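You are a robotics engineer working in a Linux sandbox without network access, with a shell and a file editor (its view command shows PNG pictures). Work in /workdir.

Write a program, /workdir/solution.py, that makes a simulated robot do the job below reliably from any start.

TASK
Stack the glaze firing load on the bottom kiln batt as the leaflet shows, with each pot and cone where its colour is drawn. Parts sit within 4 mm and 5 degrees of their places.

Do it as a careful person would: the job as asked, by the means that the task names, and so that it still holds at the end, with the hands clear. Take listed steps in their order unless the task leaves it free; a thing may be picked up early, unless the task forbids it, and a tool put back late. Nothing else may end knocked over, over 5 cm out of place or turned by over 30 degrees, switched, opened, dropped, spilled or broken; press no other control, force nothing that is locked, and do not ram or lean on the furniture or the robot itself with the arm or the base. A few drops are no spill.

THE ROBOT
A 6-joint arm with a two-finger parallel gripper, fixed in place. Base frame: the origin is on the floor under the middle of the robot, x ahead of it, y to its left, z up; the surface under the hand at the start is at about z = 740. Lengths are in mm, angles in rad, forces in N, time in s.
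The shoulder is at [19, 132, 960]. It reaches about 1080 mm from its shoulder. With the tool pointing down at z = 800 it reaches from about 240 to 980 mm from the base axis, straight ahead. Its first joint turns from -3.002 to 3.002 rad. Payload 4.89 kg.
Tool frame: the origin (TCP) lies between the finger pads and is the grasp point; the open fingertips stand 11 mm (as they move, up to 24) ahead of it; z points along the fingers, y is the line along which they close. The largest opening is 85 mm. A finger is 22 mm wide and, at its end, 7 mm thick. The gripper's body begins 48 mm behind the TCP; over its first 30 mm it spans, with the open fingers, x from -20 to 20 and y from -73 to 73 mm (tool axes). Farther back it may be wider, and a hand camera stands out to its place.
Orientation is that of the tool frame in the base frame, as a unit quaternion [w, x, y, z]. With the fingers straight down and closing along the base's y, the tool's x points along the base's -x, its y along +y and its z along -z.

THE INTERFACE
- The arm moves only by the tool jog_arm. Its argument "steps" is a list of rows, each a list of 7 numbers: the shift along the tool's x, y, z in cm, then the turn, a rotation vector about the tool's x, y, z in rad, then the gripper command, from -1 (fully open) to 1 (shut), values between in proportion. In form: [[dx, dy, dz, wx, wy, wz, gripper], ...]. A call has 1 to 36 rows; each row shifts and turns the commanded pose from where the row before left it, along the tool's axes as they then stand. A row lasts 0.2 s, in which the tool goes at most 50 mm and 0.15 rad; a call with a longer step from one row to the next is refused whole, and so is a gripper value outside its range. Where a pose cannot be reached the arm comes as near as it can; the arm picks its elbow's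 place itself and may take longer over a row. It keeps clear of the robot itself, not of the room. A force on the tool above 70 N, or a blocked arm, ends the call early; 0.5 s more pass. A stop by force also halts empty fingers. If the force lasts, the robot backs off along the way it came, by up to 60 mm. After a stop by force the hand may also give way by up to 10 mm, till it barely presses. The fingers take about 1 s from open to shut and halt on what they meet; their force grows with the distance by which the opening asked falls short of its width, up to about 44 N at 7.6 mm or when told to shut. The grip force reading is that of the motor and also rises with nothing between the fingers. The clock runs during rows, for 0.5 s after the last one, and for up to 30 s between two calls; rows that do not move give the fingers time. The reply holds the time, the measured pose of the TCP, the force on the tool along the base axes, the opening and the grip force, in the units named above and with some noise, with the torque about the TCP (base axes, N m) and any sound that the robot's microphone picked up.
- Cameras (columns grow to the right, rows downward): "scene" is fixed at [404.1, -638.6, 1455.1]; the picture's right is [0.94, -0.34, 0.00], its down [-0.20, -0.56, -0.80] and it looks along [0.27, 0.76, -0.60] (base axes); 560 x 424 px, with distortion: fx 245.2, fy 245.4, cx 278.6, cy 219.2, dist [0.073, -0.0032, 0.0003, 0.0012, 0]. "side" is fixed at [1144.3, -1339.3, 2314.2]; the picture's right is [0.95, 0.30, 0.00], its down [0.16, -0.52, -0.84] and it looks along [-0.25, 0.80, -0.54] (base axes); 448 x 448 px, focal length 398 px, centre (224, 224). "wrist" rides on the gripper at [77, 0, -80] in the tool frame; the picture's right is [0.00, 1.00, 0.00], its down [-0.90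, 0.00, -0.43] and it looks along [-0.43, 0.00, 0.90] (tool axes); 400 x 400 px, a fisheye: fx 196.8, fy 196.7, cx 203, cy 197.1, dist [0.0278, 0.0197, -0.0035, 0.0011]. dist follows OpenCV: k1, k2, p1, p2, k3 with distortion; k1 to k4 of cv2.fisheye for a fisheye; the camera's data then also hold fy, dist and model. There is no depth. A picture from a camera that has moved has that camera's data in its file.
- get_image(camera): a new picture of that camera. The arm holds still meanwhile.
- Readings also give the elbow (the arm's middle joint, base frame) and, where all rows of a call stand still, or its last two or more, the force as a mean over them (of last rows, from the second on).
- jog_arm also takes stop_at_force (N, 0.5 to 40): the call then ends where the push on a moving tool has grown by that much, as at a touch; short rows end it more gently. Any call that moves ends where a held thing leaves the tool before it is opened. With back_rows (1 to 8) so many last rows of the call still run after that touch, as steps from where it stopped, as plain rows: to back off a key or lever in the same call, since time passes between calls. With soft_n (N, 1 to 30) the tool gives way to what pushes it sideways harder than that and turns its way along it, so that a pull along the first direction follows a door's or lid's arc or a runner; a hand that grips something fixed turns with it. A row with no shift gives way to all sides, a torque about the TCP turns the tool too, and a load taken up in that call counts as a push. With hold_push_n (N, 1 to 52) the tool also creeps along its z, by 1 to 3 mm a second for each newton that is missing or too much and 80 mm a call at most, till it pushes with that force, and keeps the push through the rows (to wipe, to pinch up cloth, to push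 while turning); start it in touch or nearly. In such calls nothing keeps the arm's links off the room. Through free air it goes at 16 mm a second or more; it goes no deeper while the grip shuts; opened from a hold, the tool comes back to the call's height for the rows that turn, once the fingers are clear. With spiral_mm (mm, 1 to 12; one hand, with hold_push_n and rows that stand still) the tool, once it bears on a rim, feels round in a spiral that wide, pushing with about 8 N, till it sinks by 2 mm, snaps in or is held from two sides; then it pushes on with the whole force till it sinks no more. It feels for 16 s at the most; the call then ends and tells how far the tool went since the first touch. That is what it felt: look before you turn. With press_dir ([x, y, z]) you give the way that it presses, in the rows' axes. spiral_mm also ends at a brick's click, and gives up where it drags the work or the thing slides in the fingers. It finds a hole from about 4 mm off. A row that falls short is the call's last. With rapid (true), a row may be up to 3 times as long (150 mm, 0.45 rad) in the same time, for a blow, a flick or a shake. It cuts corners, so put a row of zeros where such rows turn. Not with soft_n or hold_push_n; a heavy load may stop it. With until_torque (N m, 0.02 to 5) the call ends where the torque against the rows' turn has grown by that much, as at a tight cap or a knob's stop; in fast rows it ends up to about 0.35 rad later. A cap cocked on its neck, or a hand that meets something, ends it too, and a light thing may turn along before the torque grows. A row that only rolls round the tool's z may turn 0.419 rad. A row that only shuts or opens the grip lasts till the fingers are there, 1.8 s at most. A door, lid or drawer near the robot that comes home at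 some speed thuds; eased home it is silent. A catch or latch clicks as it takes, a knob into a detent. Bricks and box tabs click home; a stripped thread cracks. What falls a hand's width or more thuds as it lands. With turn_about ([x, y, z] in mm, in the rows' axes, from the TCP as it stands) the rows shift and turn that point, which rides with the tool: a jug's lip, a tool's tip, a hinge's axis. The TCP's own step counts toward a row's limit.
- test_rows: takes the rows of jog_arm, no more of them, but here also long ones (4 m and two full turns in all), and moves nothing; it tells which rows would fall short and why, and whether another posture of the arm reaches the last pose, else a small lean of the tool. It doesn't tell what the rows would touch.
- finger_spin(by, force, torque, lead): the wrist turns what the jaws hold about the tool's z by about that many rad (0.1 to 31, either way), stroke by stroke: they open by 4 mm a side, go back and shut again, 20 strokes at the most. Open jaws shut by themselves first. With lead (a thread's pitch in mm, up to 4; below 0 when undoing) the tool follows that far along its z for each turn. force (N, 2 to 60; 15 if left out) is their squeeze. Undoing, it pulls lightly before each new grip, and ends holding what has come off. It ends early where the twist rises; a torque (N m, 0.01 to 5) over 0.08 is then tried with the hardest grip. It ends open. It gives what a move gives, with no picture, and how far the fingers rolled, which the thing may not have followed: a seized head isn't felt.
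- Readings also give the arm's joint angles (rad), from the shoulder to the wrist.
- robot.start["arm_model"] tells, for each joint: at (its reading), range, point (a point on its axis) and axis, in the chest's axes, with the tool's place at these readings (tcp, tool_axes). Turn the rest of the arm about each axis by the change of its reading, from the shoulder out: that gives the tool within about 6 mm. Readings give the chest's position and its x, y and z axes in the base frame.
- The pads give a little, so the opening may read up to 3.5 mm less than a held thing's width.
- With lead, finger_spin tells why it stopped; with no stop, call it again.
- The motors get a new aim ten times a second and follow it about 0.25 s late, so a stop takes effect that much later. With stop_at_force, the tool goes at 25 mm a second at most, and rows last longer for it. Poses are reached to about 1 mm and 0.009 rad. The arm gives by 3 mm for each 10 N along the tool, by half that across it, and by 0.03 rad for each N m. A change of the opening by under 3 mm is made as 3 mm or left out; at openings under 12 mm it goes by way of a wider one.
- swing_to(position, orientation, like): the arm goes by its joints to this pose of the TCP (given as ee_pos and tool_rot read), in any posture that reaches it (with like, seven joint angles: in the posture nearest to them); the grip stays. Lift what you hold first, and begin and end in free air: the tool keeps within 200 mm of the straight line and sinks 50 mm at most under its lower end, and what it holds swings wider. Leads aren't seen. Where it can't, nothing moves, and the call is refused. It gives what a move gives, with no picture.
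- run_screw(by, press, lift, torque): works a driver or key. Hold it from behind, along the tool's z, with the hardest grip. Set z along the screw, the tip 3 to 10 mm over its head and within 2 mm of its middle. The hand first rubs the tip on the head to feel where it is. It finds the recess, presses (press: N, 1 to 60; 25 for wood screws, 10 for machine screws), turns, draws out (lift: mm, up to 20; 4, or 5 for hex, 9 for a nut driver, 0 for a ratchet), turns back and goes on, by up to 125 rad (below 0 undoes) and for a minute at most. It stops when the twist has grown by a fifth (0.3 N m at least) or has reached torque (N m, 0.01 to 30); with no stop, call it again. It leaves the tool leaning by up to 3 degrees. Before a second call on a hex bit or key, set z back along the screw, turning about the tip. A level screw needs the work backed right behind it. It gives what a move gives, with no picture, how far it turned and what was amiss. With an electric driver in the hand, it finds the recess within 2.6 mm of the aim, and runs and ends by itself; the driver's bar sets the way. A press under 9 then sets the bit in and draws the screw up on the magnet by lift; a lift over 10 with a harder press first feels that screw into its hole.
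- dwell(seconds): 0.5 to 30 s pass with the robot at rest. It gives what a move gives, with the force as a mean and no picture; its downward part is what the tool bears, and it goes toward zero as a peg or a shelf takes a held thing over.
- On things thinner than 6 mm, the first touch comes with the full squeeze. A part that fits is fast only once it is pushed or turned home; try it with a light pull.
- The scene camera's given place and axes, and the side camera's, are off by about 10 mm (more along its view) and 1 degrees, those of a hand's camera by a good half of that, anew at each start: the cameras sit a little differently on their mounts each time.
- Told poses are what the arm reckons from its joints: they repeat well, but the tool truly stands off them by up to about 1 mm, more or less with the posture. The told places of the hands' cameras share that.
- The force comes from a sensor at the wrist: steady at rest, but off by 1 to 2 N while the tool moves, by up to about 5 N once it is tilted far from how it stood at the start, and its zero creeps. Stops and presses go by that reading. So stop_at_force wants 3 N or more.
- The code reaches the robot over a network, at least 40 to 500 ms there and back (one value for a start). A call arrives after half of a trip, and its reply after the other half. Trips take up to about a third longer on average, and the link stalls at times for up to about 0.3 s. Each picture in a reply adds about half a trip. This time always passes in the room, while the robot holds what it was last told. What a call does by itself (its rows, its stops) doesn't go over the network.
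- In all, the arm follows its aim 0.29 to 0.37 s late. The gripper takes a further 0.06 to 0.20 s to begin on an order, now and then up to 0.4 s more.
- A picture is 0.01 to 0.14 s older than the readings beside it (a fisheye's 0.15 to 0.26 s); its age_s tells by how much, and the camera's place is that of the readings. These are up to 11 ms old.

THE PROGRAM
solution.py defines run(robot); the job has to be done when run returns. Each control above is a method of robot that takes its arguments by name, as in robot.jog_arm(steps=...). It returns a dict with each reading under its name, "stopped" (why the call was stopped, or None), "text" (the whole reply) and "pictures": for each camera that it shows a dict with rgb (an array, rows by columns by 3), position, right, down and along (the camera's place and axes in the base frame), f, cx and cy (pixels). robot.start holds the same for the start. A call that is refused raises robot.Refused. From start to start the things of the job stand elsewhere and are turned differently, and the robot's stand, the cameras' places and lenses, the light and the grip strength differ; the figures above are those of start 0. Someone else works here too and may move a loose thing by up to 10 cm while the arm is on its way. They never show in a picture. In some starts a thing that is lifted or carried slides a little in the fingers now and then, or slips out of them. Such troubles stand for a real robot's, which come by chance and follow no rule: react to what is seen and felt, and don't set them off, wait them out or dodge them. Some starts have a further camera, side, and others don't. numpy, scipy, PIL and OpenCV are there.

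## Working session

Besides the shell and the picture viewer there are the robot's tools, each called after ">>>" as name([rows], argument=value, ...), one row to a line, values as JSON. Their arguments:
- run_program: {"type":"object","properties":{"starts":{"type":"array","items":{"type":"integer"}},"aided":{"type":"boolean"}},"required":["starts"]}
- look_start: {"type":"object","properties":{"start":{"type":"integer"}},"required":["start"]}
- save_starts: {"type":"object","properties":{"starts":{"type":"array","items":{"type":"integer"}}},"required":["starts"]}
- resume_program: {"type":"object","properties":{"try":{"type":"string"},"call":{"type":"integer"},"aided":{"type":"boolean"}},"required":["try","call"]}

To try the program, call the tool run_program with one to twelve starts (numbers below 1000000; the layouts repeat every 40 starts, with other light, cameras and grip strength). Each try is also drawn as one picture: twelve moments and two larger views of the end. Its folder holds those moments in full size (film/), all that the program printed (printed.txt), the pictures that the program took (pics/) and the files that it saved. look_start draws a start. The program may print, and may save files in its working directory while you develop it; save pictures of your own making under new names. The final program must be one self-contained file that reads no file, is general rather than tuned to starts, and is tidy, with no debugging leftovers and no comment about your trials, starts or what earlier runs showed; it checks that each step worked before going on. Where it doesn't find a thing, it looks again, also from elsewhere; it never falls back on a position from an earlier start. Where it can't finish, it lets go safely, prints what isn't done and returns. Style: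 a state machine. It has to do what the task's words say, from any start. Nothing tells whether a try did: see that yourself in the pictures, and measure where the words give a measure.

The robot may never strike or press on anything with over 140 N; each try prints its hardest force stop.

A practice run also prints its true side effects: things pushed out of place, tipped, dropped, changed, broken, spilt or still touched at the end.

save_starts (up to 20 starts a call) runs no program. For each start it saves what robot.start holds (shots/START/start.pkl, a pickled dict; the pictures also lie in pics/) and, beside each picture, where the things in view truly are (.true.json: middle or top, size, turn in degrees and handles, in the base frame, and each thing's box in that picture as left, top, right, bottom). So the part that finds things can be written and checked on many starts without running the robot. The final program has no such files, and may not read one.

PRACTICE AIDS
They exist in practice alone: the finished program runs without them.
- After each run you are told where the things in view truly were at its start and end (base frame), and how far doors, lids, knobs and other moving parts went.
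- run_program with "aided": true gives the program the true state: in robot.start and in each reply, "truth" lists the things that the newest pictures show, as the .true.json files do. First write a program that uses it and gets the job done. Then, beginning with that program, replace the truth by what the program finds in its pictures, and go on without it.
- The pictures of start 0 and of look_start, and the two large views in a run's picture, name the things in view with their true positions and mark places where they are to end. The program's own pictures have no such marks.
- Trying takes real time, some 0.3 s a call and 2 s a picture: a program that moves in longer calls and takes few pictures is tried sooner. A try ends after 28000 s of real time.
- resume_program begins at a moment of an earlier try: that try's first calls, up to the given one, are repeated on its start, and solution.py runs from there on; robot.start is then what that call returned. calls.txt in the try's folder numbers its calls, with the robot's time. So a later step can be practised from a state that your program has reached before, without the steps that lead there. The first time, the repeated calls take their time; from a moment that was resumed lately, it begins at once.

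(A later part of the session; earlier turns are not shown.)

```bash
cd /workdir && cat src/h_plan.py
```

```text
from g_search import *
# ---------------------------------------------------------------- keeping clear


@lru_cache(maxsize=None)
def hand_shape(opening):
    return Shape(hand_pieces(opening), spacing=5.0)


def arm_balls(q):
    """Centres and radii of balls that fill the arm, the gripper's body and the camera."""
    elbow, end, side, wrist, tool = arm_points(q)
    z, link = tool.R[:, 2], unit(wrist - end - WRIST_SIDE * side)
    shoulder, upper_arm = ARM_FOOT + UPPER_ARM_SIDE * side, elbow - ARM_FOOT
    rods = [(shoulder, shoulder + 0.75 * upper_arm, (73, 73), 16),
            (shoulder + 0.75 * upper_arm, shoulder + upper_arm, (73, 80), 8),
            (elbow + 15 * side, elbow + 170 * side, (71, 71), 7),
            (elbow + FOREARM_SIDE * side, end + FOREARM_SIDE * side, (69, 67), 18),
            (end, end + WRIST_SIDE * side, (60, 58), 7),
            (end + WRIST_SIDE * side - 20 * link, wrist, (58, 58), 7),
            (wrist - 20 * z, tool.p - 110 * z, (58, 44), 8),
            (tool.to_world((80, 0, -92)), tool.to_world((45, 0, -130)), (29, 29), 3)]
    return (np.vstack([np.linspace(a, b, count) for a, b, _, count in rods]),
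            np.concatenate([np.linspace(*radii, count) for _, _, radii, count in rods]))


class Room:
    """The things to keep clear of. With slack, the hand and the arm may come that much closer to them."""

    def __init__(self, bodies, slack=0.0):
        skins = [body.pose.to_world(body.shape.skin) for body in bodies]
        self.leaflets = [body for body in bodies if body.shape is LEAFLET]
        self.slabs = [body for body in bodies if body.shape.radius > 70 and body.shape is not LEAFLET]
        self.small = np.vstack([np.zeros((0, 3))] + [skin for skin, body in zip(skins, bodies) if body.shape.radius <= 70])
        self.tree, self.slack = cKDTree(np.vstack([np.zeros((1, 3))] + skins)), slack

    def arm_gap(self, q):
        centres, radii = arm_balls(q)
        distances = self.tree.query(centres, distance_upper_bound=125)[0]
        stand = np.maximum(np.hypot(centres[:, 0], centres[:, 1]) - STAND_RADIUS, centres[:, 2] - STAND_TOP)
        return float((np.min([distances, stand, centres[:, 2] - TABLE_Z], axis=0) - radii).min())

    def gaps(self, body):
        """A body's distance from small things, from the leaflet and from slabs or the table."""
        near = self.small[np.abs(self.small - body.centre).max(1) < body.shape.radius + 15]
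        skin = body.pose.to_world(body.shape.skin)
        low = skin[skin[:, 2] < max([TABLE_Z] + [slab.top for slab in self.slabs]) + 25]
        return (body.gap(near).min(initial=40.0),
                min([40.0] + [leaflet.gap(skin).min() for leaflet in self.leaflets]),
                min([skin[:, 2].min() - TABLE_Z] + [slab.gap(low).min(initial=40.0) for slab in self.slabs]))

    def tightness(self, tool, opening):
        """A cost for having the hand there: infinite if that is out of reach or touches something."""
        q = joints_for(tool, 0.03 * self.slack)
        arm = -np.inf if q is None else self.arm_gap(q) + self.slack
        if arm < 3:
            return np.inf
        small, leaflet, slab = np.add(self.gaps(Body(hand_shape(round(opening)), tool)), self.slack)
        if small < 2 or leaflet < 5 or slab < 1:
            return np.inf
        return (2.0 * np.exp(-(small - 2) / 4) + 2.0 * np.exp(-(min(arm, leaflet) - 3) / 7) + 0.3 * np.exp(-slab)
                + 2.0 * np.exp(-(q[2] - JOINT_LOW[2]) / 0.15) + 0.5 * np.exp(-(JOINT_HIGH[5] - abs(q[5])) / 0.1))

    def column(self, tool, opening):
        """The cost of coming straight down to a pose."""
        cost = 0.0
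        for rise in (0, 18, 45, 80):
            cost = max(cost, self.tightness(tool.shifted(rise * UP), opening))
            if cost == np.inf:
                break
        return cost


# ---------------------------------------------------------------- choosing a grip

EVERY_WAY = np.radians(np.arange(0, 360, 15))
LEANS = np.radians([0, 8, 16, 24, 32, 40, 50, 60, 75, 90, 105, 120, 135, 150, 180])
LET_GO = 12.0

# A way to set the pads on a part, at a height and a place along the hand's heading. That spot lies at a depth
# from the fingertips or, without a depth, as high as their lowest corner and by toe towards that corner.
Way = namedtuple("Way", "cost height depth place toe", defaults=(None, 0.0, 7.0))

# For each kind: the headings of the hand, its greatest lean, the width, and the ways.
GRIPS = {
    SETTERS: (EVERY_WAY, 0.9, 51.0, [Way(0.0, 2.0), Way(0.8, 4.5), Way(0.5, 2.0, toe=0.0), Way(1.5, 2.0, toe=-7.0)]),
    POTS: (EVERY_WAY, np.pi, 46.0, [Way(0.0, 39, 12), Way(0.5, 39, 6)]),
    PROPS: (EVERY_WAY, np.pi, 26.0, [Way(0.0, 48, 14), Way(0.3, 48, 5), Way(0.6, 57, 8), Way(0.8, 34, 5)]),
    SHELVES: (np.radians([90, 270]), 0.3, 31.5, [Way(0.0, -5.0, toe=0.0), Way(1.0, 1.5, toe=0.0)]),
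    HOLDERS: (BOTH_WAYS, 0.9, 28.0, [Way(0.0, 2.0), Way(1.0, 6.0), Way(2.0, 9.5)]
              + [Way(abs(place - 6) / 20, 2.0, place=place) for place in (-42, -32, -18, 18, 32, 42)]),
    CONES: (np.radians([0, 60, 120, 180, 240, 300]), 0.9, 13.5, [Way(0.0, 15.0, toe=4.0), Way(1.0, 19.0)]),
}


class Grip:
    """A way to hold a part: hold is the part's pose in the tool frame.

    A rough grip only serves to put a part where it can be taken properly; it is given in a frame on the floor that
    the part lies on. Its fingers may come askew and turn the part about the upright as they shut.
    """

    def __init__(self, kind, yaw, lean, way, skew=0.0, floor=None):
        self.width, self.rough, self.skew = GRIPS[kind][2], floor is not None, abs(skew)
        self.opening = (self.width + 22 * abs(np.sin(skew))) / np.cos(skew) + LET_GO + 2
        self.cost = way.cost + 1.2 * min(abs(lean), 1.0) ** 1.5 + 2 * abs(skew) + 2 * self.rough
        self.sort = (way, lean) if kind.period == ROUND else (way, lean, yaw)
        R, tip = tool_rotation(yaw, lean), fingertip(self.width)
        spot = way.place * heading(yaw * (not self.rough)) + way.height * UP
        if kind is CONES and not self.rough:
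            spot += 2.25 * np.cos(3 * yaw) * heading(yaw - np.pi / 2)
        if way.depth is None:
            pad = R @ (way.toe * np.clip(lean / 0.45, -1, 1), 0, tip - 4)
            pad[2] = min((R @ (x, 0, tip))[2] for x in (-11, 11))
        else:
            pad = R @ (0, 0, tip - way.depth)
        tool, floor = Pose(R, spot - pad), floor or Pose()
        self.hold, self.approach = (floor @ tool).inv(), floor @ tool.turned((0, 0, skew), spot)


@lru_cache(maxsize=None)
def grips_for(kind):
    yaws, most_lean, _, ways = GRIPS[kind]
    leans = [sign * lean for lean in LEANS if lean <= most_lean for sign in ((1, -1) if 0 < lean < np.pi else (1,))]
    return [Grip(kind, *choice) for choice in product(yaws, leans, ways)]


@lru_cache(maxsize=None)
def rough_grips_for(kind):
    """For a far holder, and for a lying cone, which the pads' corners take just above the floor."""
    skews = np.radians([0, 15, -15, 28, -28, 38, -38])
    if kind is CONES:
        faces = [Pose(np.column_stack([UP, np.cross(UP, down), -down]), 4.55 * down)
                 for down in map(heading, np.radians([90, 210, 330]))]
        ways = [Way(abs(place - 21) / 12, 1.3, place=place, toe=11.0) for place in (13, 21, 28, 35)]
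        leans = np.radians([0, 22, -22, 35, -35, 45, -45, 55, -55])
        return [Grip(kind, *choice) for choice in product(BOTH_WAYS, leans, ways, skews, faces)]
    ways = [Way(abs(place) / 25, 2.0, place=place) for place in (-42, -30, -15, 0, 15, 30, 42)]
    choices = product(BOTH_WAYS, np.radians([24, -24, 34, -34, 44, -44]), ways, skews)
    return [Grip(kind, yaw, lean, way, skew, Pose()) for yaw, lean, way, skew in choices
            if kind is HOLDERS and abs(way.place) + 26 * abs(np.sin(skew)) < 50]


def equivalents(kind, pose):
    """The poses in which a part of this kind would look the same."""
    turns = EVERY_WAY if kind.period == ROUND else np.arange(0, 2 * np.pi - 0.1, kind.period)
    return [pose @ flat_pose(0, 0, 0, turn) for turn in turns]


def levelled(part):
    """The part's pose; a round one is spun till its y axis lies level."""
    if part.kind.period != ROUND or part.pose.tilt < 0.05:
        return part.pose
    up = part.pose.R[2]
    return part.pose @ flat_pose(0, 0, 0, np.arctan2(up[1], up[0]))


def handy(tool):
    """Whether the fingers point downward and close about level."""
    return tool.R[2, 2] < -0.4 and abs(tool.R[2, 1]) < 0.6


def best_setting(kind, goal, grip, room, hold=None, roll=0.0):
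    """The cheapest tool pose that puts a part in this grip at the goal, as (cost, tool)."""
    best, opening = (np.inf, None), grip.opening if grip.rough else grip.width + LET_GO
    tools = [pose @ (hold or grip.hold).inv() for pose in equivalents(kind, goal)]
    joints = [joints_for(tool, 0.03 * room.slack) if handy(tool) else None for tool in tools]
    options = [(0.15 * abs(q[5] - roll), tool) for q, tool in zip(joints, tools) if q is not None]
    for cost, tool in sorted(options, key=cost_of):
        if cost + 0.1 < best[0]:
            best = min(best, (cost + room.column(tool, opening), tool), key=cost_of)
    return best


def can_shut(part, grip, tool, room):
    """Whether the fingers, which reach farther as they shut, and the part that they turn keep clear of the room."""
    if any(room.tightness(tool, opening) == np.inf for opening in (grip.width, (grip.width + grip.opening) / 2)):
        return False
    before, after = (min(room.gaps(Body(part.shape, pose.shifted(3 * UP)))) for pose in (part.pose, tool @ grip.hold))
    return not grip.skew or after > min(1, before - 1)


def plan_move(part, goals, grips, others, shunned=()):
    """The cheapest grip that takes the part and sets it at one of the goals, which are given with their costs.

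    Returns (cost, grip, tool at the part, goal).
    """
    here, pose = Room(others if part.kind is SHELVES else [*others, part]), levelled(part)
    there, shutting = Room([other for other in others if not rides_on(other, part)]), Room(others, 1.0)
    options, settings, best = [], {}, (np.inf, None, None, None)
    for grip in grips:
        tool = pose @ grip.approach
        if handy(tool) and joints_for(tool) is not None:
            options.append((grip.cost + 3 * abs(tool.R[2, 1]) + 1.5 * shunned.count(grip), grip, tool))
    for cost, grip, tool in sorted(options, key=cost_of):
        if cost + 0.8 * min(map(cost_of, settings.values()), default=0.0) + 0.15 > best[0]:
            break
        if cost + settings.get(grip.sort, [0.0])[0] < best[0]:
            cost += here.column(tool, grip.opening)
            if cost < best[0] and can_shut(part, grip, tool, shutting):
                if grip.sort not in settings:
                    settings[grip.sort] = min([(extra + best_setting(part.kind, goal, grip, there)[0], goal)
                                               for extra, goal in goals], key=cost_of, default=(np.inf, None))
                best = min(best, (cost + settings[grip.sort][0], grip, tool, settings[grip.sort][1]), key=cost_of)
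    return best


# The shut fingertips in a holder's end hole; spot is where their lowest edge lies in the holder's frame.
Hook = namedtuple("Hook", "spot opening hold", defaults=(1.0, None))


def trailed(pose, x, shift):
    """Where a holder gets to when it is drawn by the point x on its axis: it trails like a cart."""
    for _ in range(10):
        hook, axle = pose.to_world((x, 0, 0)) + shift / 10, pose.to_world((-0.7 * x, 0, 0))
        pose = flat_pose(*hook, np.arctan2(*(np.sign(x) * (hook - axle))[1::-1])) @ flat_pose(-x, 0, 0)
    return pose


def plan_drag(part, others):
    """The cheapest way to draw a far holder nearer. Returns (cost, hook, tool at the part, goal)."""
    room, best = Room(others), (np.inf, None, None, None)
    flat = flat_pose(*part.pose.p[:2], part.pose.to_world(HOLDER.corners[:4])[:, 2].max(), part.pose.yaw)

    def clear(pose):
        small, _, slab = room.gaps(Body(HOLDER, pose.shifted(3 * UP)))
        return small > 14 and slab > 1

    for (x, _), (depth, short) in product(CONE_SPOTS[::2], ((5.0, 0.0), (3.0, 3.3), (2.0, 4.5))):
        hole = part.pose.to_world((x, 0, HOLDER_THICK - depth))
        out = np.arctan2(*(hole - ARM_FOOT)[1::-1])
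        spot, draws = hole - short * heading(out), [-length * heading(out) for length in (10, 15, 20, 25, 30, 40)]
        for draw in takewhile(lambda one: clear(trailed(flat, x, one)), draws):
            for turn, lean, back in product(np.arange(-0.5, 0.6, 0.125), np.arange(0.45, 0.95, 0.1), BOTH_WAYS):
                R = tool_rotation(out + turn + back, lean, out + turn)
                edge = min((R @ (side, 0, fingertip(0)) for side in (-11, 11)), key=lambda corner: corner[2])
                cost, tool = abs(turn) + abs(lean - 0.6) + short / 2 + 4 - np.linalg.norm(draw) / 10, Pose(R, spot - edge)
                if cost < best[0]:
                    cost += max(room.column(tool, 0), room.column(tool.shifted(draw), 0))
                    best = min(best, (cost, Hook(part.pose.to_local(spot)), tool, trailed(flat, x, draw)), key=cost_of)
    return best


# ---------------------------------------------------------------- routes and places to look from

CRUISING_Z = BOARD_Z + 80.0


def straight(a, b):
    distance, angle = apart(a, b)
    count = int(max(distance / 20, angle / 0.08)) + 1
    return [between(a, b, (index + 1) / count) for index in range(count)]


def swing(a, b):
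    """The poses on the way from a to b when all joints turn evenly."""
    first, last = joints_for(a, 0.12), joints_for(b, 0.12)
    count = int(max(apart(a, b)[0] / 18, np.abs(last - first).max() / 0.08)) + 1
    return [arm_points(q)[4] for q in np.linspace(first, last, count + 1)[1:-1]] + [b]


def raised(tool, height):
    """The pose lifted to a height, and drawn in if that is needed to reach it."""
    inward = unit((ARM_FOOT - tool.p) * LEVEL_PART)
    for back in range(0, 260, 20):
        pose = tool.shifted(max(0.0, height - tool.p[2]) * UP + back * inward)
        if joints_for(pose, 0.12) is not None:
            return pose
    return None


def find_route(start, goal, room, opening, load=None):
    """A clear way, as low as may be: straight up, round by the joints and straight down. None if there is none."""

    def gaps(tool):
        q = joints_for(tool, 0.12)
        if q is None:
            return np.full(4, -np.inf)
        around = room.gaps(Body(hand_shape(round(opening)), tool))
        if load:
            around = np.minimum(around, room.gaps(Body(load[0], tool @ load[1])))
        return np.array([room.arm_gap(q), *around])

    needed = np.minimum([8, 15, 15, 15], np.minimum(gaps(start), gaps(goal)) - 1.5)
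    hanging = max(tool.p[2] - Body(load[0], tool @ load[1]).bottom for tool in (start, goal)) if load else 24.0
    for lift in (0, 30, 60, 100, 160, 240, 330):
        height = max(min(start.p[2], goal.p[2]), CRUISING_Z + hanging) + lift
        up, over = raised(start, height), raised(goal, height)
        if up is not None and over is not None:
            path = straight(start, up) + swing(up, over) + straight(over, goal)
            if all(np.all(gaps(pose) >= needed) for pose in path):
                return path
    return None


def find_vantage(arm, point, distance, bodies, seen_from=(), facing=None):
    """A pose that shows a point, from another side than the given eyes did. None if there is none."""
    room, mount, out = Room(bodies), arm.camera.mount, np.arctan2(*(point - ARM_FOOT)[1::-1])
    screens = [body for body in bodies if body.gap(point) > 8]
    options = []
    for yaw in EVERY_WAY:
        for lean, towards in ((0, 0), (0.3, out), (0.55, out), (0.35, yaw)):
            R = tool_rotation(yaw, lean, towards)
            for back, farther in ((0, 0), (0, 70), (70, 0), (140, 0), (0, 160)):
                eye = point - R @ mount.R[:, 2] * (distance + farther) - back * heading(out)
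                tool = Pose(R, eye - R @ mount.p)
                q = joints_for(tool) if min(eye[2], tool.p[2]) > 865 else None
                if q is not None:
                    cost = 0.6 * lean + (back + farther) / 90 + np.abs(q - arm.joints) @ [0.5, 0.3, 0.3, 0.2, 0.3, 0.2]
                    cost += sum(2.5 * np.exp(-(angle_between(eye - point, old - point) / 0.5) ** 2) for old in seen_from)
                    cost += 0 if facing is None else 4 * angle_between(eye - point, facing) ** 2
                    options.append((cost, tool, eye))
    best = (np.inf, None)
    for cost, tool, eye in sorted(options, key=cost_of):
        if cost > best[0]:
            break
        if not Body(hand_shape(85), tool).hides(point[None], eye, 12)[0]:
            cost += 2 * room.tightness(tool, 85) + 3 * any(body.hides(point[None], eye)[0] for body in screens)
            best = min(best, (cost, tool), key=cost_of)
    return best[1]
```

```bash
cd /workdir && cat src/i_arm.py src/j_bench.py
```

```text
from h_plan import *
# ---------------------------------------------------------------- driving the robot


class Trouble(Exception):
    """A move or a check did not work out."""


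class Arm:
    """The robot's controls, in terms of tool poses and openings."""

    def __init__(self, robot):
        self.robot, self.opening = robot, 85.0
        self.read(robot.start)
        self.camera = Camera(robot.start["pictures"]["wrist"], self.tool)

    def read(self, reply):
        self.tool = Pose(rotation_of(reply["tool_rot"]), reply["ee_pos"])
        self.joints = np.delete(reply["joint angles"], 2)
        self.width, self.stopped = float(reply["width"]), reply.get("stopped")
        self.leant = "leant on" in reply.get("text", "")
        self.force, self.grip_force = np.array(reply["ft_force"], float), float(reply["finger_force"])  #dev

    def jog(self, poses, still=0, **options):
        """Go through the poses, one a row. Returns why the arm stopped early, or None."""
        poses, command = [*poses, *[poses[-1]] * still], float(np.clip(1 - 2 * self.opening / 85, -1, 1))
        for first in range(0, len(poses), 36):
            chunk = [self.tool, *poses[first:first + 36]]
            rows = [[*(a.to_local(b.p) / 10).tolist(), *rotvec(a.R.T @ b.R).tolist(), command]
                    for a, b in zip(chunk, chunk[1:])]
            try:
                self.read(self.robot.jog_arm(steps=rows, **options))
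            except self.robot.Refused as refusal:
                raise Trouble(f"a move was refused ({refusal})") from refusal
            if self.stopped:
                break
        return self.stopped

    def follow(self, path, pace=1.0, still=3):
        """Run along a path, speeding up and slowing down gently."""
        path = [self.tool, *path]
        rows = np.cumsum([0] + [max(np.divide(apart(a, b), (43 * pace, 0.135 * pace))) + 1e-6
                                for a, b in zip(path, path[1:])])
        count = int(rows[-1]) + 3
        speeds = np.minimum(np.minimum(np.arange(count) + 1, count - np.arange(count)), 3)
        places = np.interp(np.cumsum(speeds) / speeds.sum() * rows[-1], rows, np.arange(len(path)))
        poses = [between(path[int(place)], path[min(int(place) + 1, len(path) - 1)], place % 1) for place in places]
        if self.jog(poses, still):
            raise Trouble(self.stopped)
        if apart(self.tool, path[-1])[0] > 6:
            raise Trouble("the arm fell short of a pose")

    def line(self, goal, pace=0.6, still=3):
        self.follow(straight(self.tool, goal), pace, still)

    def feel(self, waypoints, force, slow=0.0):
        """Go through waypoints, the last stretch slowly, till the tool meets something. Returns whether it did."""
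        poses, end = [], waypoints[-1]
        for a, b in zip([self.tool, *waypoints], waypoints):
            count = int(max(np.divide(apart(a, b), (1.2, 0.01)))) + 1
            poses += [between(a, b, (index + 1) / count) for index in range(count)]
        return bool(self.jog([pose for index, pose in enumerate(poses)
                              if index % 4 == 3 or apart(pose, end)[0] <= slow + 1e-6], stop_at_force=force))

    def set_opening(self, opening):
        if opening != self.opening:
            self.opening = opening
            self.jog([self.tool], 1)

    def look(self):
        picture = self.robot.get_image(camera="wrist")["pictures"]["wrist"]
        self.camera.note(picture, self.tool)
        return View(picture, self.camera, self.width)
from i_arm import *
# ---------------------------------------------------------------- what is known of the bench

KIT = ([(BATTS, "white", 1), (SHELVES, "white", 1)] + [(POTS, colour, 1) for colour in POT_COLOURS]
       + [(HOLDERS, "terracotta", 1), (SETTERS, "white", 3), (PROPS, "white", 3)]
       + [(CONES, colour, 1) for colour in ("red", "white", "grey")])
SHELF_STEP, DONE, GIVEN_UP = 5, 9, -1
STANDING = np.array([8, 8, 0.02, 1e-4, 1e-4, 0.2])
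STEADY = np.array([1.0, 1.0, 0.02, 1e-4, 1e-4, 0.006])
NEARLY = np.array([8, 8, 0.5, 0.02, 0.02, 0.2])
HOLDER_SHIFT, CLOSE_SHIFT, MOST_SHIFT, MOST_TURN = 1.0, 2.0, 3.3, np.radians(4.0)


class Place:
    """Where a part of the load belongs, on the base that bears it; it sinks so far into or over that."""

    def __init__(self, step, kind, colour, base, spot, height, sinks=0.0):
        self.step, self.kind, self.colour, self.base = step, kind, colour, base
        self.offset, self.sinks = flat_pose(*spot, height), sinks
        self.part, self.seat, self.tries = None, None, 0

    def __str__(self):
        return f"step {self.step}: {self.colour} {self.kind.name} at {self.offset.p[:2].tolist()} on the {self.base.name}"

    @property
    def tolerance(self):
        """How far off its part may be seen; the more often it was set, the more is put down to the seeing."""
        return min((HOLDER_SHIFT if self.kind is HOLDERS else CLOSE_SHIFT) + 0.4 * self.tries, MOST_SHIFT)

    def takes(self, part):
        return part.kind is self.kind and part.colour == self.colour

    def rests_on(self, other):
        return self.base is other.kind or (self.kind is POTS and other.kind is SETTERS and self.base is BATTS
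                                           and np.allclose(self.offset.p[:2], other.offset.p[:2]))


def places_for(pots, cones):
    """The leaflet's steps, given the colours that it shows."""
    return ([Place(2, SETTERS, "white", BATTS, spot, BATT_THICK) for spot in SETTER_SPOTS]
            + [Place(3, POTS, colour, BATTS, spot, BATT_THICK + SETTER_FLOOR, 6) for colour, spot in zip(pots, SETTER_SPOTS)]
            + [Place(4, PROPS, "white", BATTS, spot, BATT_THICK, 9) for spot in STUD_SPOTS]
            + [Place(SHELF_STEP, SHELVES, "white", BATTS, (0, 0), BATT_THICK + PROP_HEIGHT, 7.5)]
            + [Place(6, POTS, colour, SHELVES, spot, SHELF_THICK) for colour, spot in zip(pots[3:], SHELF_POT_SPOTS)]
            + [Place(7, HOLDERS, "terracotta", SHELVES, HOLDER_SPOT, SHELF_THICK)]
            + [Place(8, CONES, colour, HOLDERS, spot, HOLDER_FLOOR, 12) for colour, spot in zip(cones, CONE_SPOTS)])


def stood_at(kind, pose, goal):
    """The pose at the goal that a part of this kind gets to with the least turning."""
    upright = Pose(rot(unit(np.cross(pose.R[:, 2], goal.R[:, 2])) * angle_between(pose.R[:, 2], goal.R[:, 2])) @ pose.R)
    turn = (goal.inv() @ upright).yaw
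    return goal @ flat_pose(0, 0, 0, turn if kind.period == ROUND else turn - wrap(turn, kind.period))


def sits_at(part, goal, tolerance):
    """Whether a part and its hollows are at their goal. Its hole and the pads set a cone better than it is seen."""
    proper, spots = stood_at(part.kind, part.pose, goal), [(0, 0, 0), *HOLLOWS.get(part.shape, (None, []))[1]]
    shift = np.linalg.norm(part.pose.to_world(spots) - proper.to_world(spots), axis=1).max()
    return max(shift / tolerance, apart(part.pose, proper)[1] / MOST_TURN) < (2.25 if part.kind is CONES else 1)


def stands_near(part, goal):
    """Whether a part can be slid to its goal."""
    shift, turn = apart(part.pose, stood_at(part.kind, part.pose, goal))
    return part.give is STANDING and abs(part.pose.p[2] - goal.p[2]) < 2 and shift < 15 and turn < 0.3


def standing_give(part):
    return STANDING if part.give is STANDING else NEARLY


class Bench:
    """The things found so far, and the places of the load."""

    def __init__(self, plates, leaflet):
        self.parts, self.leaflet, self.boards, self.fixtures, self.places = list(plates), leaflet, [], [], []
        self.area, self.empty_spots = flat_pose(*leaflet.pose.p[:2], 0, leaflet.pose.yaw), []

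    # ---- what is where

    def only(self, kind):
        return next(part for part in self.parts if part.kind is kind)

    def plates(self):
        return [part for part in self.parts if part.kind in (BATTS, SHELVES)]

    def things(self, but=None):
        """What may stand in the way of a look."""
        return [body for body in [self.leaflet, *self.parts] if body is not but]

    def obstacles(self, but=None):
        return self.things(but) + self.boards + self.fixtures

    def place_of(self, part):
        return next((place for place in self.places if place.part is part), None)

    def loose(self):
        return [part for part in self.parts if part.kind is not BATTS and not part.held and not self.place_of(part)]

    def shelved(self):
        return any(place.part for place in self.places if place.kind is SHELVES)

    def open_places(self):
        """The empty places of the first step that isn't done."""
        empty = [place for place in self.places if not place.part]
        return [place for place in empty if place.step == empty[0].step]

    def lacking(self):
        counts = [(kind, colour, count - sum(part.kind is kind and part.colour == colour for part in self.parts))
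                  for kind, colour, count in KIT]
        return [entry for entry in counts if entry[2] > 0]

    def goal(self, place):
        """Where a place lies. The shelf goes by where the props stand; its load makes up half of the shelf's error."""
        base = self.only(place.base)
        props = [other.seat.p - other.offset.p for other in self.places if other.kind is PROPS and other.part]
        if place.kind is SHELVES and props:
            return base.pose @ place.offset.shifted(np.mean(props, axis=0) * LEVEL_PART)
        below = self.place_of(base) if place.base is SHELVES else None
        if below:
            error = (below.offset @ place.offset).p - (below.seat @ place.offset).p
            return base.pose @ place.offset.shifted(error / 2 * LEVEL_PART)
        return base.pose @ place.offset

    def floors(self, point, margin):
        """The heights that a loose part within a margin of a point may stand at."""
        plates = [plate for plate in self.plates() if plate.beside(point) < margin]
        covered = any(slab.beside(point) < -margin for slab in plates + self.boards)
        boarded = len(self.boards) < 2 or any(board.beside(point) < margin for board in self.boards)
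        return [TABLE_Z] * (not covered) + [BOARD_Z] * boarded + [plate.top for plate in plates]

    def blockers(self, part, goal):
        """The loose parts that lie on a part or take up the room at its goal."""
        others = [(other, other.pose.to_world(other.shape.skin)) for other in self.loose()
                  if other is not part and not (rides_on(other, part) and stands_near(part, goal))]
        column = [Body(part.shape, goal.shifted(rise * UP)) for rise in (30, 0, -25, -50)]
        return [other for other, skin in others
                if (other.bottom > part.bottom + 2 and part.gap(skin).min() < 1.5)
                or any(body.gap(skin).min() < 2 for body in column)]

    # ---- keeping the record

    def fill(self, place, part):
        goal = self.goal(place)
        part.pose = part.pose @ flat_pose(0, 0, 0, goal.yaw - stood_at(part.kind, part.pose, goal).yaw)
        place.part, place.seat = part, self.only(place.base).pose.inv() @ part.pose

    def vacate(self, place):
        """The place's part, and all that it bears, count as loose again."""
        place.part = None
        for other in self.places:
            if other.part and other.rests_on(place):
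                self.vacate(other)

    def shift(self, part, pose):
        """Note a part's new pose; what it bears goes along."""
        for other in self.loose():
            if rides_on(other, part):
                other.pose = pose @ part.pose.inv() @ other.pose
        part.pose = pose
        for place in self.places:
            if place.part and place.base is part.kind:
                self.shift(place.part, pose @ place.seat)

    def forget(self, part):
        """The part's whereabouts are no longer known."""
        for place in self.places:
            if place.part is part or (place.part and place.base is part.kind):
                self.vacate(place)
        self.parts.remove(part)

    def add_rack(self):
        """The rack shows by the row of cones that it holds."""
        feet = np.array([part.pose.p for part in self.loose() if part.kind is CONES and part.pose.tilt < 0.2])
        if len(feet) == 3:
            _, spreads, directions = np.linalg.svd(feet[:, :2] - feet[:, :2].mean(0))
            if spreads[1] < 5:
                self.fixtures.append(Body(RACK, flat_pose(*feet.mean(0)[:2], BOARD_Z, np.arctan2(*directions[0, ::-1]))))

    # ---- bringing the record up to date with new views

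    def track(self, base, views):
        """Fit a part that bears others anew. Returns whether it is still about where it was."""
        seen = settle(base.copy(give=STANDING if base.kind is HOLDERS else STEADY), views, self.things(base))
        note("track", base.kind.name, base.pose.inv() @ seen.pose, seen.support, seen.seen)  #dev
        if seen.seen > 40 and seen.support > 0.33:
            self.shift(base, seen.pose)
        return seen.seen <= 40 or seen.support > 0.33

    def review(self, views):
        """Fit the top plate and its load anew; a part that is off its place counts as loose. Returns whether all showed."""
        plain, shelved = True, self.shelved()
        plate = self.only(SHELVES if shelved else BATTS)
        if not self.track(plate, views):
            self.forget(plate)
            return False
        for place in self.places:
            if place.part and not (shelved and place.step <= SHELF_STEP):
                part, goal = place.part, self.goal(place)
                seen = settle(part.copy(give=STANDING), views, self.things(part))
                note("review", place, goal.inv() @ seen.pose, seen.support, seen.seen)  #dev
                if seen.seen > 60 and seen.support > 0.28 and sits_at(seen, goal, max(place.tolerance, CLOSE_SHIFT) + 0.3):
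                    self.shift(part, seen.pose)
                    self.fill(place, part)
                elif seen.seen > 60:
                    self.shift(part, seen.pose if seen.support > SURE else part.pose)
                    self.vacate(place)
                    plain &= seen.support > SURE
        return plain

    def recheck(self, views, point, radius):
        """Fit the loose parts round a point anew. Those that don't show plainly are forgotten and returned."""
        doubtful = []
        for part in self.loose():
            near, others = nearest_views(views, part.centre, 4, self.things()), self.things(part)
            if near and np.linalg.norm((part.centre - point)[:2]) < radius:
                seen, unmoved = polish(part.copy(give=LOOSE), near, others), refine(part, near, others)
                note("recheck", part.colour, part.kind.name, seen.pose, seen.score, seen.seen, unmoved.score)  #dev
                if part.give is STANDING and unmoved.score > max(0.7 * seen.score, 1.3 * self.needed(part)):
                    self.shift(part, unmoved.pose)
                elif seen.seen > 50:
                    self.forget(part)
                    seen.views = near
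                    sure = self.best_of([seen], 1) if seen.score > SURE else []
                    self.parts += sure
                    doubtful += [] if sure else [seen]
        return doubtful

    def grounded(self, part):
        """A found part, slid along the line of sight onto its floor should that fit. None if it rests on nothing."""
        part.pose = right_way_round(part, part.views, self.things())
        resting = part.bottom < BOARD_Z + 6 or min(Room(self.obstacles()).gaps(part)) < 6
        options = [part.copy()] if resting and part.bottom > TABLE_Z - 6 else []
        sight = sum(unit(view.place.p - part.centre) for view in part.views)
        for rest, floor in product(part.kind.rests, self.floors(part.centre, 15) + self.seats(part)):
            pose = rest.like(part.pose, floor)
            rise = pose.to_world(part.shape.middle)[2] - part.centre[2]
            if abs(pose.tilt - part.pose.tilt) < 0.25 and abs(rise) < 9:
                start = part.copy(pose.shifted(rise / sight[2] * sight * LEVEL_PART), STANDING)
                options.append(refine(start, part.views, self.things()))
        doubt = 0.7 if part.kind is CONES else 0.85
        return max(options, key=lambda one: one.score * (1 if one.give is STANDING else doubt), default=None)

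    def seats(self, part):
        """The heights of the seats for this sort of part that lie close to it."""
        bases = {other.kind for other in self.parts}
        goals = [self.goal(place).p for place in self.places if place.kind is part.kind and place.base in bases]
        on_battens = [SHELF_REST_Z] * (part.kind is SHELVES)
        return [goal[2] for goal in goals if np.linalg.norm((goal - part.pose.p)[:2]) < 5] + on_battens

    def needed(self, part):
        """The score by which a part counts as found; it is higher near a spot where the fingers shut on nothing."""
        return FOUND * 1.5 ** sum(np.linalg.norm(part.centre - spot) < 100 for spot in self.empty_spots)

    def best_of(self, candidates, count):
        """The surest candidates that rest on something and have their space to themselves."""
        chosen = []
        for part in sorted(candidates, key=lambda one: -one.rank):
            needed = self.needed(part)
            if len(chosen) < count and part.score > needed and part.seen > 50 and not any(
                    overlap(part, other) for other in self.things() + chosen):
                part = self.grounded(part)
                if part and part.score > 0.85 * needed:
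                    chosen.append(part)
                    note("found", part.colour, part.kind.name, part.pose, part.score, part.seen, part.give is STANDING)  #dev
        return chosen

    def search(self, volume, kind, colour, count, doubtful):
        """Up to count parts of a kind and colour: by their colour and, for small white ones, by their outline."""
        known, floors = self.things(), self.floors(volume.frame.p, volume.xs[-1]) + [SHELF_REST_Z] * (kind is SHELVES)
        candidates = fit_guesses(volume.guesses(kind, colour, known, floors, count + 2), kind, colour, volume.views, known)
        candidates += [part for part in doubtful if part.kind is kind and part.colour == colour]
        found = self.best_of(candidates, count)
        if sum(part.score > 0.9 * SURE for part in found) < count and colour == "white" and kind not in (BATTS, SHELVES):
            tiles = [Pose(tile.R, [*tile.p[:2], floor])
                     for tile in volume.tiles(colour, [body for body in known if body not in self.plates()])
                     for floor in self.floors(tile.p, TILE / 2)]
            guesses = outline_guesses(volume.views, tiles, kind, known, count + 4)
            candidates += fit_guesses(guesses, kind, colour, volume.views, known)
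            note("outline", kind.name, len(tiles), *[(round(s, 2), p[0]) for s, p in guesses[:4]])  #dev
            found = self.best_of(candidates, count)
        note("candidates", colour, kind.name, *[(p.pose, p.support, p.match) for p in candidates if p.score > 0.18])  #dev
        return found

    def scan(self, views, frame, size):
        """Check the loose parts on a stretch of the bench, and search it for those that are lacking."""
        doubtful = self.recheck(views, frame.p, max(size) / 2)
        heights = np.arange(TABLE_Z + 5.5, max(self.floors(frame.p, max(size) / 2)) + 63, 9)
        volume = Volume(views, frame, size, 4, heights)
        for kind, colour, count in self.lacking():
            cones, found = [part for part in self.loose() if part.kind is CONES], []
            if kind is CONES and cones and max(size) > 600:
                around = Volume(views, flat_pose(*cones[0].centre[:2], 0), (280, 280), 4, heights)
                found = self.search(around, kind, colour, count, doubtful)
            self.parts += found or self.search(volume, kind, colour, count, doubtful)

    # ---- room to put a part aside

    def free_spots(self, part):
        """Level spots on the boards or beside them with room for a part and the hand, the best first."""
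        room, spots = Room(self.things(part) + self.fixtures), []
        for point in self.area.to_world([(x, y, 0) for x in range(-480, 481, 20) for y in range(-380, -59, 20)]):
            edge = min((board.beside(point) for board in self.boards), default=np.inf)
            point[2] = BOARD_Z if edge < 0 else TABLE_Z
            clearance, reach = room.tree.query(point + 15 * UP)[0], np.linalg.norm((point - ARM_FOOT)[:2])
            under_plate = any(plate.beside(point) < 0 for plate in self.plates())
            if part.shape.radius < min(abs(edge), clearance - 12) and edge < 100 and 550 < reach < 880 and not under_plate:
                spots.append((abs(reach - 720) / 5 - min(clearance, 110.0) + 30 * (edge > 0), point))
        chosen = []
        for _, point in sorted(spots, key=cost_of):
            if all(np.linalg.norm(point - other) > 70 for other in chosen):
                chosen.append(point)
        return chosen[:3]

    def resting_poses(self, part):
        """Ways to put a part aside: upright, or else on its side with its top towards the robot."""
        upright, lying = [], []
        for point in self.free_spots(part):
            out = np.arctan2(*(point - ARM_FOOT)[1::-1])
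            upright += [flat_pose(*point, out + turn) for turn in np.arange(0, part.kind.period + 0.01, 0.53)]
            if part.kind in (POTS, PROPS, CONES, HOLDERS) and part.pose.tilt > 0.7:
                rest = part.kind.rests[1]
                for turn in (0.0, 0.9, -0.9):
                    lying.append(rest.pose(out + np.pi + turn - np.arctan2(rest.R[1, 2], rest.R[0, 2])).shifted(point))
        return upright + lying
```

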